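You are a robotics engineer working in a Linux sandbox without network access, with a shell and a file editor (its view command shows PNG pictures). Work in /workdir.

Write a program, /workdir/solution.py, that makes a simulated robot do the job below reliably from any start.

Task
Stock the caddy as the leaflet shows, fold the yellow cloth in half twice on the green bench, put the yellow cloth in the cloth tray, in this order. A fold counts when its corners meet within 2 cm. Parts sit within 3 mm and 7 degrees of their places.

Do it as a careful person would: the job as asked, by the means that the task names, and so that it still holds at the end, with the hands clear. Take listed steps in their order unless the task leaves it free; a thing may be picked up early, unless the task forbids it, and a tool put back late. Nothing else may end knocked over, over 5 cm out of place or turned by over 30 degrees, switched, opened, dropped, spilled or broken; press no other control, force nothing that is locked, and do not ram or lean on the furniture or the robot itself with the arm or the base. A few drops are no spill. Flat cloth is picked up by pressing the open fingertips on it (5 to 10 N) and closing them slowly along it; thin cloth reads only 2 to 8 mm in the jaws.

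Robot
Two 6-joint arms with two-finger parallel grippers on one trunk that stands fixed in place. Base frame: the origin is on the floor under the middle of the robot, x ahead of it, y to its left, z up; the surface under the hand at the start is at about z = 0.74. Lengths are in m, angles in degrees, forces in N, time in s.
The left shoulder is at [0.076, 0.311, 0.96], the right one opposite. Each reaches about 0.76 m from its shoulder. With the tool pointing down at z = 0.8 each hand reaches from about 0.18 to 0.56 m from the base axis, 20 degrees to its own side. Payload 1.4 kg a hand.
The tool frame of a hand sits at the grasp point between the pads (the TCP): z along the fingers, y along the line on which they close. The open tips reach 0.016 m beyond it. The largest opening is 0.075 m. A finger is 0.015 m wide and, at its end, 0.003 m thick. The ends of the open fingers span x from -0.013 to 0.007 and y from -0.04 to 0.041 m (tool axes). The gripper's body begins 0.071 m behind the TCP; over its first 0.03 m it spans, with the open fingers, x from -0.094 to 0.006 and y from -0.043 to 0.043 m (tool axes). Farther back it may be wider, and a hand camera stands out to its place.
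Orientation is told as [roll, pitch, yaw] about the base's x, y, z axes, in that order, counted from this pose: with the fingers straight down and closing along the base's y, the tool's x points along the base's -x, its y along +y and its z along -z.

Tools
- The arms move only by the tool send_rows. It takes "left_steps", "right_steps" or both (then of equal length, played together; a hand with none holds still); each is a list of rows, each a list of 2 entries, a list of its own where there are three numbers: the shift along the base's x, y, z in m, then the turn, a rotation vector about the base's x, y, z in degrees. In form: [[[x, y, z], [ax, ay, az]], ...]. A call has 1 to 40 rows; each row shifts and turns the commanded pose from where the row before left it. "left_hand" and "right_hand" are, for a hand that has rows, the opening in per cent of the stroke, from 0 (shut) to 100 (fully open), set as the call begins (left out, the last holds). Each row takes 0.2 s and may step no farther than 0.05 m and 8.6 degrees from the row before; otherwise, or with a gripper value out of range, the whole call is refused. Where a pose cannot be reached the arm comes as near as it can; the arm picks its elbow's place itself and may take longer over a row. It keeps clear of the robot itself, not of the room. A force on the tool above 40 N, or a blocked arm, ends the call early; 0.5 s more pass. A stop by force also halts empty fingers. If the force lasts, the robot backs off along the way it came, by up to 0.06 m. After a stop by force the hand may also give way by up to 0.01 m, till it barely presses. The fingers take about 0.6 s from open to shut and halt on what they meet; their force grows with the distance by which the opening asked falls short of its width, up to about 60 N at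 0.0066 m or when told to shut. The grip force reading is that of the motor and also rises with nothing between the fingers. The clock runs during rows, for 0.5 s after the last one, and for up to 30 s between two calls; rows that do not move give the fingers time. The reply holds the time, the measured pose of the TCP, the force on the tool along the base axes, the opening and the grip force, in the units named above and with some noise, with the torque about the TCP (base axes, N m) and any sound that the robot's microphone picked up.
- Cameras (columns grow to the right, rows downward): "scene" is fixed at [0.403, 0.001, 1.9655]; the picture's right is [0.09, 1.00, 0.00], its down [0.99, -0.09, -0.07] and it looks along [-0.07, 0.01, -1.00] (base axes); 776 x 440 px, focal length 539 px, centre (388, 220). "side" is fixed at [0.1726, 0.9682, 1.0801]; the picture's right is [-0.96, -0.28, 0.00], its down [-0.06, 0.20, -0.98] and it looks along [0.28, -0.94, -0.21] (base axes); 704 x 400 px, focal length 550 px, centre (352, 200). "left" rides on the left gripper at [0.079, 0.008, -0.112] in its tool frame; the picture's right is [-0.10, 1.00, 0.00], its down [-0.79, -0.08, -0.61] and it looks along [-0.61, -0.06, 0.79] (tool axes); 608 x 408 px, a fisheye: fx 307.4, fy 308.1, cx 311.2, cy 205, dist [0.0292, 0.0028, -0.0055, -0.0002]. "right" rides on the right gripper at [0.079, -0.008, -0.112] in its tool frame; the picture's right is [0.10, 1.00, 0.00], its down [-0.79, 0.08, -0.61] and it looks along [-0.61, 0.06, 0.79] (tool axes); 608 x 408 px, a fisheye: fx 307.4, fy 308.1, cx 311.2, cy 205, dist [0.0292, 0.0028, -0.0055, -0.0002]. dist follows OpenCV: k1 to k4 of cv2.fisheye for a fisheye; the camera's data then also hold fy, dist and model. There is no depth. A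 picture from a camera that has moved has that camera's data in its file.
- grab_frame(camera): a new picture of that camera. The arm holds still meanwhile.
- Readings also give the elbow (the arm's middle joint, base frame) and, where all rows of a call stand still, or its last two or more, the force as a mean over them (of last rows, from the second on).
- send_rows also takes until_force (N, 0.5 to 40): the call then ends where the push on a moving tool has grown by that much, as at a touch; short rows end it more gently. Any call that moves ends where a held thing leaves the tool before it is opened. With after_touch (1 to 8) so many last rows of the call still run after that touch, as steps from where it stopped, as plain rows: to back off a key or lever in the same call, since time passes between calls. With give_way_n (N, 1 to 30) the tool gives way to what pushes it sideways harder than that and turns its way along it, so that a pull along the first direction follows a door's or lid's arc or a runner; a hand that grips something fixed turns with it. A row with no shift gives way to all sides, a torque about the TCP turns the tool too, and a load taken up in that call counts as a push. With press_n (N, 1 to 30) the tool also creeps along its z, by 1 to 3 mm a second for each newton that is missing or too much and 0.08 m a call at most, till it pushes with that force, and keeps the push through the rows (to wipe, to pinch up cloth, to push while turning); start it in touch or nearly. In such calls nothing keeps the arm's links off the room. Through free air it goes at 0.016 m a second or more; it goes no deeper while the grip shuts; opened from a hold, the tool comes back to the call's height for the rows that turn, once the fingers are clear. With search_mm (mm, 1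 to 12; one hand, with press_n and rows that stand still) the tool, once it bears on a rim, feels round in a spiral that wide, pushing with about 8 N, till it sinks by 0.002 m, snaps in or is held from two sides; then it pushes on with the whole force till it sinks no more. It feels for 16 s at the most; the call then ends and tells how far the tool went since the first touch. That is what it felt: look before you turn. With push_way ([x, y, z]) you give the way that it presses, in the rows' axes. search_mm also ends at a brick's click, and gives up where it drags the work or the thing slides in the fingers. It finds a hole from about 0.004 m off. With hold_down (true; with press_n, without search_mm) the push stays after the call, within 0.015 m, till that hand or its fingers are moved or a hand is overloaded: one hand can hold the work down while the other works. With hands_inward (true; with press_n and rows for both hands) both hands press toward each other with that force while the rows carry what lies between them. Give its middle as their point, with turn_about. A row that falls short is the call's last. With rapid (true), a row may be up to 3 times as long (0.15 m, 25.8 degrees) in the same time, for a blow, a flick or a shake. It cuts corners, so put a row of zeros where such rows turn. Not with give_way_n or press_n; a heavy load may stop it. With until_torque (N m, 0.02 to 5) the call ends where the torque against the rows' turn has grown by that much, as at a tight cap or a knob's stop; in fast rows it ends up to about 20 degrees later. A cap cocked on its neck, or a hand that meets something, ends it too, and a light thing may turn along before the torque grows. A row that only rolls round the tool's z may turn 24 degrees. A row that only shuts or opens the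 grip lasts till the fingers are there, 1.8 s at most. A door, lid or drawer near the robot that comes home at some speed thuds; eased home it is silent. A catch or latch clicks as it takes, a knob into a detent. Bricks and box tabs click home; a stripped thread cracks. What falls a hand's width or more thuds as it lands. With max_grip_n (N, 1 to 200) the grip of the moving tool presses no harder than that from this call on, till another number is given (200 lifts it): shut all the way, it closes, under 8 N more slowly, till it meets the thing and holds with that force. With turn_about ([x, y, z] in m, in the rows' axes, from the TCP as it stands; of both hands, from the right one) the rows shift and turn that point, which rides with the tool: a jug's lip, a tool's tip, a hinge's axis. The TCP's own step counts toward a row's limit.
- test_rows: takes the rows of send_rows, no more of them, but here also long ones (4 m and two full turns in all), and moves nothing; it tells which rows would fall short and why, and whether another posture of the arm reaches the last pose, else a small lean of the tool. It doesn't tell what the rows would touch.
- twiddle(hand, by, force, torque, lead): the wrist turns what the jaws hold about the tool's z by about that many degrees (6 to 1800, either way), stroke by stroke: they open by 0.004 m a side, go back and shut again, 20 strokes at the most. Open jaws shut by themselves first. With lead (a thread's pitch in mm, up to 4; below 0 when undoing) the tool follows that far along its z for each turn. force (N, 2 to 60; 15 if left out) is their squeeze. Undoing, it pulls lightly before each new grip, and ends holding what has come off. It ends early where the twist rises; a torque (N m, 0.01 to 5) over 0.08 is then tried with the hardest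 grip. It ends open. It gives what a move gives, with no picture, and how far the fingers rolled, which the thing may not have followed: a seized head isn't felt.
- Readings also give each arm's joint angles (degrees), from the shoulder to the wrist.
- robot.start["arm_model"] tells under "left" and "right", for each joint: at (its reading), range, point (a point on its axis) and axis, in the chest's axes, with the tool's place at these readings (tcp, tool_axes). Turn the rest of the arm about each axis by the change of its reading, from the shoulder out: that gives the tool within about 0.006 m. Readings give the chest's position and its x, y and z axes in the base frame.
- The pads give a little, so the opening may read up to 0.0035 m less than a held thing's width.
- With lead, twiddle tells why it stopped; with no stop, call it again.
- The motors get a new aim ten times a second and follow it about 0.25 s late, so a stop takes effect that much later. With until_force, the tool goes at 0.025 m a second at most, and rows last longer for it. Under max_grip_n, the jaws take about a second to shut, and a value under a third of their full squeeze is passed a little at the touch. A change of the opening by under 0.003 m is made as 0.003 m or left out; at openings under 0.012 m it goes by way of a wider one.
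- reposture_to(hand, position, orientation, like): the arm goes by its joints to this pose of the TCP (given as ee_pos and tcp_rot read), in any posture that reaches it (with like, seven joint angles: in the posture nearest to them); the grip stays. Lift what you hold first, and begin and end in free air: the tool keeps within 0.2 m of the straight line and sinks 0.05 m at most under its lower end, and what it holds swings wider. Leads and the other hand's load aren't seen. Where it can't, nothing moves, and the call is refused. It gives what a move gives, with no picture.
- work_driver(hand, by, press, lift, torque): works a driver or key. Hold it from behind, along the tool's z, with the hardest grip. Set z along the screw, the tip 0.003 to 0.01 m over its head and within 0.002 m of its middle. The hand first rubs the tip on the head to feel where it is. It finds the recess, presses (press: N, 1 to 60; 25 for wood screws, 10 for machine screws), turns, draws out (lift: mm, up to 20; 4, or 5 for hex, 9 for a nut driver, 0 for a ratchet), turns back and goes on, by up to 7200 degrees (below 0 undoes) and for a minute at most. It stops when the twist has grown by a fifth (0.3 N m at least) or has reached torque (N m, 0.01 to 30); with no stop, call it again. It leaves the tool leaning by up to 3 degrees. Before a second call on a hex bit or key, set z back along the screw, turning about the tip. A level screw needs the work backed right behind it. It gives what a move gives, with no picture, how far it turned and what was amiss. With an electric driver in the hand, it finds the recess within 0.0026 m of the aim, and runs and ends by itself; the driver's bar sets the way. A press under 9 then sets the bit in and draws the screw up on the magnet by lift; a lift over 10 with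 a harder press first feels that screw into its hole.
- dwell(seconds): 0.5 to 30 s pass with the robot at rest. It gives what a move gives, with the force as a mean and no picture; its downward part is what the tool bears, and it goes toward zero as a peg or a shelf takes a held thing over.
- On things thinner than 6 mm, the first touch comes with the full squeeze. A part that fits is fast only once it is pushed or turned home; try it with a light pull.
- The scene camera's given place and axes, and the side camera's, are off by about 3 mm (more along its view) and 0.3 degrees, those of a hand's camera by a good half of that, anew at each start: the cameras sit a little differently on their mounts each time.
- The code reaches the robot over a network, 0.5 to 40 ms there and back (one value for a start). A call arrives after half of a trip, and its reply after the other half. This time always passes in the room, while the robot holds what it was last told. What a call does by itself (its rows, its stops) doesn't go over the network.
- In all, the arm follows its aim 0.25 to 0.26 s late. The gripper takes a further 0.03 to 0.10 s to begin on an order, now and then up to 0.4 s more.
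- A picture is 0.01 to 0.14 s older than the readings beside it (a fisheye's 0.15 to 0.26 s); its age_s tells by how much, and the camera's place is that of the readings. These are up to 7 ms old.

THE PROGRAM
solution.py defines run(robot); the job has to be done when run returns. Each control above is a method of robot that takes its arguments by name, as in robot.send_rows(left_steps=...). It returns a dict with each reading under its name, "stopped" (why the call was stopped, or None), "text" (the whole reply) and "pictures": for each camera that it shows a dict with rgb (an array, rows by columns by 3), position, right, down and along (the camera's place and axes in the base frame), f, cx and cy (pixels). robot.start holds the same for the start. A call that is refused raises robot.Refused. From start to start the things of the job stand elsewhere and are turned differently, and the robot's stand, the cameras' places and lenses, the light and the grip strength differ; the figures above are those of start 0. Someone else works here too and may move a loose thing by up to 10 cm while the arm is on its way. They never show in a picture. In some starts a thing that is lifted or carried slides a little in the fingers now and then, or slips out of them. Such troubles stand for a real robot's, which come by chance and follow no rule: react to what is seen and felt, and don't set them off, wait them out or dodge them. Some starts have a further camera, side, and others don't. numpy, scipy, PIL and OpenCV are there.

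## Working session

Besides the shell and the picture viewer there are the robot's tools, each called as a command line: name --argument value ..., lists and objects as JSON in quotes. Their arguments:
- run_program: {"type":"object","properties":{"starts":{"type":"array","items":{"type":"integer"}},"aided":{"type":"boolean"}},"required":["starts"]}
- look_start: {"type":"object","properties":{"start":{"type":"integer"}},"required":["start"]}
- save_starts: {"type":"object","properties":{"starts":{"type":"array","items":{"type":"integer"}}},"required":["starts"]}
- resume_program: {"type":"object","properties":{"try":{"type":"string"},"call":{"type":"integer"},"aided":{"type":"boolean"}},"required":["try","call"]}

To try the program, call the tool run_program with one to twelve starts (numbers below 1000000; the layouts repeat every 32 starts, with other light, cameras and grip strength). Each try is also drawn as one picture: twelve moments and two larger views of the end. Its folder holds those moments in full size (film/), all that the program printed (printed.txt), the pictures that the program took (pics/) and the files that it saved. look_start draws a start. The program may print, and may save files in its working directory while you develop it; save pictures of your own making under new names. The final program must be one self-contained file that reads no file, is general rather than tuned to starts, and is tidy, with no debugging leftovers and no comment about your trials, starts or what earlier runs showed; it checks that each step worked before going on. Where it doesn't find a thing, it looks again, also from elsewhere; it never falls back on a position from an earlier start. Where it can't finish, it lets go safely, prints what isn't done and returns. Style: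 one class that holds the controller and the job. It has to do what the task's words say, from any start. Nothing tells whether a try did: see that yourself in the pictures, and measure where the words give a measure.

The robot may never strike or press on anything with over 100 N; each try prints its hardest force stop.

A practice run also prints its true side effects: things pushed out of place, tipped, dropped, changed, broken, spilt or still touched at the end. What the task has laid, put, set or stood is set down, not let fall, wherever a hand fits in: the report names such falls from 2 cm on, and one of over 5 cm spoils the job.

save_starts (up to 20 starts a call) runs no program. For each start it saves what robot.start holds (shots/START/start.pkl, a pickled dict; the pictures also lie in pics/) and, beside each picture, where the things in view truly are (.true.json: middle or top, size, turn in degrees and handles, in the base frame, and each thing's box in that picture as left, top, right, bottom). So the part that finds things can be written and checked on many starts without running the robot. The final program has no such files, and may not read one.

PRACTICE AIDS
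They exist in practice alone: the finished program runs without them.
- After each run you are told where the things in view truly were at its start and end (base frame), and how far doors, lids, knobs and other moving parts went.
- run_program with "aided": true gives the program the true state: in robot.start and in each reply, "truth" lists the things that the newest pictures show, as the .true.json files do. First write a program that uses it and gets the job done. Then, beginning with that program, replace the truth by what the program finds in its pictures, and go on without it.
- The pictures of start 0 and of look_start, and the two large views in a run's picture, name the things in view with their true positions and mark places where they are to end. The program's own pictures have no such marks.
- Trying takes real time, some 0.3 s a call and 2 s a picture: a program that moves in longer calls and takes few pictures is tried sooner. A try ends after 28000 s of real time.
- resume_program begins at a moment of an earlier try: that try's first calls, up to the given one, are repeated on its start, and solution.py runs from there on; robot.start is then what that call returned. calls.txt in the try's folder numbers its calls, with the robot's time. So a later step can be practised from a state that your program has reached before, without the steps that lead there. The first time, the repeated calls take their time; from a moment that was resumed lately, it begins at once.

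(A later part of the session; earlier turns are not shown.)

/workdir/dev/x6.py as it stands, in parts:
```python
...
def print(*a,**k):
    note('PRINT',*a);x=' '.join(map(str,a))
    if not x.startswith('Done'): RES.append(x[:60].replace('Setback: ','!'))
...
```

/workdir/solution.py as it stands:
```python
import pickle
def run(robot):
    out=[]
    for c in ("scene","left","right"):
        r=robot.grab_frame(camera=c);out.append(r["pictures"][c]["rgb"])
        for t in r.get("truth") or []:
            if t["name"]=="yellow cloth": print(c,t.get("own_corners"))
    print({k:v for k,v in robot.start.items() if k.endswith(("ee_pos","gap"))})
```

```bash
cd /workdir; awk '$1>=224 && $1<=238' runs/059_start3026/calls.txt | tr '\n' ';'; echo; awk '$1>=215 && $1<=238' runs/059_start3024/calls.txt | tr '\n' ';'; sed -n '/def follow/,/def move/p' src/c_core.py | head -60
```

```text
224 353.3 s send_rows;225 358.0 s send_rows;226 358.9 s send_rows;227 360.2 s send_rows;228 361.6 s send_rows;229 364.1 s send_rows;230 365.6 s send_rows;231 367.5 s send_rows;232 368.6 s send_rows;233 370.0 s send_rows;234 371.1 s send_rows;235 372.4 s send_rows;236 381.0 s send_rows;237 382.1 s send_rows;238 382.1 s grab_frame;
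215 354.4 s grab_frame;216 355.6 s send_rows;217 355.7 s grab_frame;218 355.8 s grab_frame;219 359.3 s send_rows;220 360.8 s send_rows;221 365.5 s send_rows;222 367.6 s send_rows;223 370.1 s send_rows;224 371.0 s send_rows;225 373.0 s send_rows;226 374.3 s send_rows;227 379.0 s send_rows;228 380.0 s send_rows;229 380.0 s grab_frame;230 381.4 s send_rows;231 387.3 s send_rows;232 390.0 s send_rows;233 396.1 s send_rows;234 398.1 s send_rows;235 399.2 s send_rows;236 400.6 s send_rows;237 401.7 s send_rows;238 403.0 s send_rows;    def follow(self, paths, pace=0.04, push=None, pushing=False, settle=1, gently=False, **options):
        """Moves the hands together through equally many true joint angles, by at most pace in a row, and eases them to rest.

        The commands lead the joints by their friction and play. push gives the force that each
        hand's fingertips are to bear on something at the end or, with pushing, all along.
        gently slows the joints, so that a stretched arm does not dip.
        """
        aims, turned_at = {}, {}
        for hand, path in paths.items():
            arm, before = self.arms[hand], self.joints(hand)
            since, slack, aims[hand] = arm.q.copy(), arm.slack.copy(), [arm.aim]
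            for q in path:
                way = np.clip(arm.way + (q - before) / (0.08 * DEG), -1, 1)
                motors = q - self.link_error(hand, self.errors, way, -levers(hand, q, HAND_WEIGHT_AT)[:, 2])
                turning = (way * arm.way < 0) & (q is not path[0])
                since[turning], slack[turning] = (before - q + motors)[turning], arm.way[turning]
                arm.way, before = way, q
                lead = JOINT_LAG * way
                if push is not None and (pushing or q is path[-1]):
                    lead = lead + levers(hand, q, TIP) @ push[hand] / JOINT_STIFFNESS
                aims[hand].append(forward(hand, motors + lead))
            arm.aim, turned_at[hand] = aims[hand][-1], (since, slack)
        sweeps = np.max([abs(np.diff([inverse(hand, aim) for aim in aims[hand]], axis=0))[:, :4].max(1) for hand in paths], 0)
        rows = {hand: [] for hand in paths}
        for k, sweep in enumerate(sweeps):
            steps = {hand: row_between(aims[hand][k], aims[hand][k + 1]) for hand in paths}
            joint_pace = min(5 * DEG + sweeps[k + 1:].sum() / 3, 10 * DEG) * (0.5 if gently else 1)
            count = int(max(max(norm(shift) / pace, norm(spin) / 8, sweep / joint_pace) for shift, spin in steps.values())) + 1
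            for hand, step in steps.items():
                rows[hand] += [(step / count).tolist()] * count
        self.send({hand: steps + [STILL] * settle for hand, steps in rows.items()}, turned_at, **options)

    def move(self, goals, **options):
```

```bash
cd /workdir; awk '$1>=170 && $1<=200' runs/059_start3026/calls.txt | tr '\n' ';'
```

```text
170 243.0 s send_rows;171 244.2 s send_rows;172 244.2 s grab_frame;173 244.3 s grab_frame;174 246.0 s send_rows;175 246.0 s grab_frame;176 246.1 s grab_frame;177 247.3 s send_rows;178 247.3 s grab_frame;179 247.5 s grab_frame;180 250.5 s send_rows;181 252.4 s send_rows;182 257.6 s send_rows;183 258.9 s send_rows;184 261.0 s send_rows;185 261.9 s send_rows;186 263.1 s send_rows;187 265.9 s send_rows;188 269.0 s send_rows;189 274.5 s send_rows;190 275.7 s send_rows;191 277.0 s send_rows;192 278.5 s send_rows;193 280.2 s send_rows;194 286.4 s send_rows;195 286.4 s grab_frame;196 287.6 s send_rows;197 287.7 s grab_frame;198 291.3 s send_rows;199 297.3 s send_rows;200 301.0 s send_rows;
```

resume_program --try "059_start3026" --call 188 --aided true

```text
start 3026: the program ran to its end; ended at 269 s after 3 calls; force stops 0; side effects: ck cloth is still touched; picture: runs/060_start3026/film.png
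truly, at the start (base frame, m): caddy middle [0.566, 0.394, 0.757], turned 16.0 degrees; blue tissue pack middle [0.391, 0.325, 0.775], turned -147.0 degrees; red air blower middle [0.321, 0.402, 0.797], turned 66.0 degrees; dropper bottle middle [0.312, 0.466, 0.787], turned 5.0 degrees; purple inspection torch middle [0.487, 0.18, 0.775], turned 57.0 degrees; swab tube middle [0.433, 0.251, 0.779], turned 180.0 degrees; finger cot jar middle [0.282, 0.249, 0.77], turned 127.0 degrees; yellow cloth middle [0.512, -0.005, 0.742], its own corners [[0.352, 0.13, 0.741], [0.378, -0.165, 0.741], [0.671, -0.124, 0.741], [0.648, 0.142, 0.741]], 95% lying open; green bench top [0.63, 0.0, 0.74], turned 90.0 degrees; cloth tray top [0.452, -0.315, 0.744], turned 106.0 degrees; cloth tray middle [0.452, -0.315, 0.751], turned -74.0 degrees
truly, at the end (base frame, m): caddy middle [0.566, 0.394, 0.757], turned 16.0 degrees; blue tissue pack middle [0.616, 0.439, 0.786], turned -164.0 degrees; red air blower middle [0.495, 0.405, 0.808], turned 43.0 degrees; dropper bottle middle [0.556, 0.423, 0.798], turned -39.0 degrees; purple inspection torch middle [0.513, 0.344, 0.786], turned 96.0 degrees; swab tube middle [0.576, 0.362, 0.79], turned -153.0 degrees; finger cot jar middle [0.633, 0.379, 0.781], turned -146.0 degrees; yellow cloth middle [0.567, -0.017, 0.822], its own corners [[0.552, 0.14, 0.755], [0.576, -0.147, 0.741], [0.595, -0.169, 0.766], [0.557, 0.127, 0.76]], 12% lying open; green bench top [0.63, 0.0, 0.74], turned 90.0 degrees; cloth tray top [0.452, -0.315, 0.744], turned 106.0 degrees; cloth tray middle [0.452, -0.315, 0.751], turned -74.0 degrees; caddy leaflet middle [0.835, 0.109, 0.873], turned -100.0 degrees
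scene [[0.552, 0.14, 0.755], [0.576, -0.147, 0.741], [0.596, -0.169, 0.766], [0.557, 0.127, 0.76]]
left [[0.552, 0.14, 0.755], [0.576, -0.147, 0.741], [0.595, -0.169, 0.766], [0.557, 0.127, 0.76]]
right [[0.552, 0.14, 0.755], [0.576, -0.147, 0.741], [0.595, -0.169, 0.766], [0.557, 0.127, 0.76]]
{'left_ee_pos': [0.5434, 0.1209, 0.9002], 'left_finger_gap': 0.002, 'right_ee_pos': [0.5758, -0.1566, 0.9097], 'right_finger_gap': 0.0018}
```

```bash
cd /workdir; cp dev/sol_059.py solution.py; ls -d runs/060*; ls runs/060*/pics | tail -8
```

```text
runs/060_start3026
221_scene.json
221_scene.png
222_left.json
222_left.png
223_right.json
223_right.png
```

```bash
cd /workdir; cmp solution.py runs/059_start3020/solution.py && echo "solution.py is the version of batch 059"; grep -nE '\bopen\(|pickle|truth|self\.say|redo' solution.py; python - <<'E'
import numpy as np
D={3020:([.574,.258],13,[[.627,.3],[.504,.272],[.569,.287],[.519,.21],[.582,.225],[.641,.239]],-167),
3021:([.528,.235],-67,[[.58,.192],[.53,.308],[.556,.247],[.47,.281],[.496,.221],[.519,.167]],113),
3022:([.517,.258],-89,[[.549,.198],[.545,.323],[.547,.258],[.482,.322],[.483,.257],[.485,.198]],91),
3023:([.591,.237],64,[[.591,.305],[.535,.192],[.565,.251],[.592,.164],[.621,.223],[.649,.276]],-117),
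3024:([.546,.163],-141,[[.518,.101],[.615,.181],[.566,.139],[.576,.23],[.525,.188],[.478,.151]],38),
3025:([.53,.14],-10,[[.595,.159],[.471,.181],[.535,.169],[.461,.117],[.525,.106],[.584,.096]],170),
3026:([.566,.394],16,[[.616,.439],[.495,.405],[.556,.423],[.513,.344],[.576,.362],[.633,.379]],-164),
3027:([.698,.357],-88,[[.73,.299],[.726,.423],[.729,.358],[.661,.421],[.665,.356],[.668,.296]],-87),
3028:([.648,.258],80,[[.628,.322],[.605,.2],[.618,.264],[.669,.188],[.68,.252],[.693,.311]],-100),
3029:([.604,.347],-1,[[.665,.375],[.539,.377],[.604,.376],[.539,.313],[.604,.312],[.663,.311]],179),
3030:([.57,.166],-22,[[.637,.171],[.52,.218],[.582,.194],[.496,.159],[.558,.134],[.613,.112]],158),
3031:([.671,.19],-86,[[.706,.132],[.696,.257],[.702,.192],[.632,.253],[.637,.188],[.642,.128]],-87)}
P=[]
for k,(c,a,p,t) in D.items():
    r=np.radians(a);P.append((np.array(p)-c)@np.array([[np.cos(r),-np.sin(r)],[np.sin(r),np.cos(r)]])*1000)
P=np.array(P);m=np.median(P,0);print(m.round(1).tolist())
print({k:(round(float(np.linalg.norm(p-m,axis=1).max()),1),(D[k][3]-D[k][1]+90)%180-90) for k,p in zip(D,P)})
E
```

```text
solution.py is the version of batch 059
[[60.5, 30.0], [-65.1, 29.9], [0.1, 30.5], [-65.1, -34.3], [0.5, -34.0], [60.1, -33.8]]
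{3020: (1.9, 0), 3021: (1.5, 0), 3022: (1.0, 0), 3023: (1.4, -1), 3024: (1.3, -1), 3025: (1.2, 0), 3026: (1.8, 0), 3027: (1.7, 1), 3028: (2.5, 0), 3029: (1.6, 0), 3030: (0.9, 0), 3031: (0.9, -1)}
```

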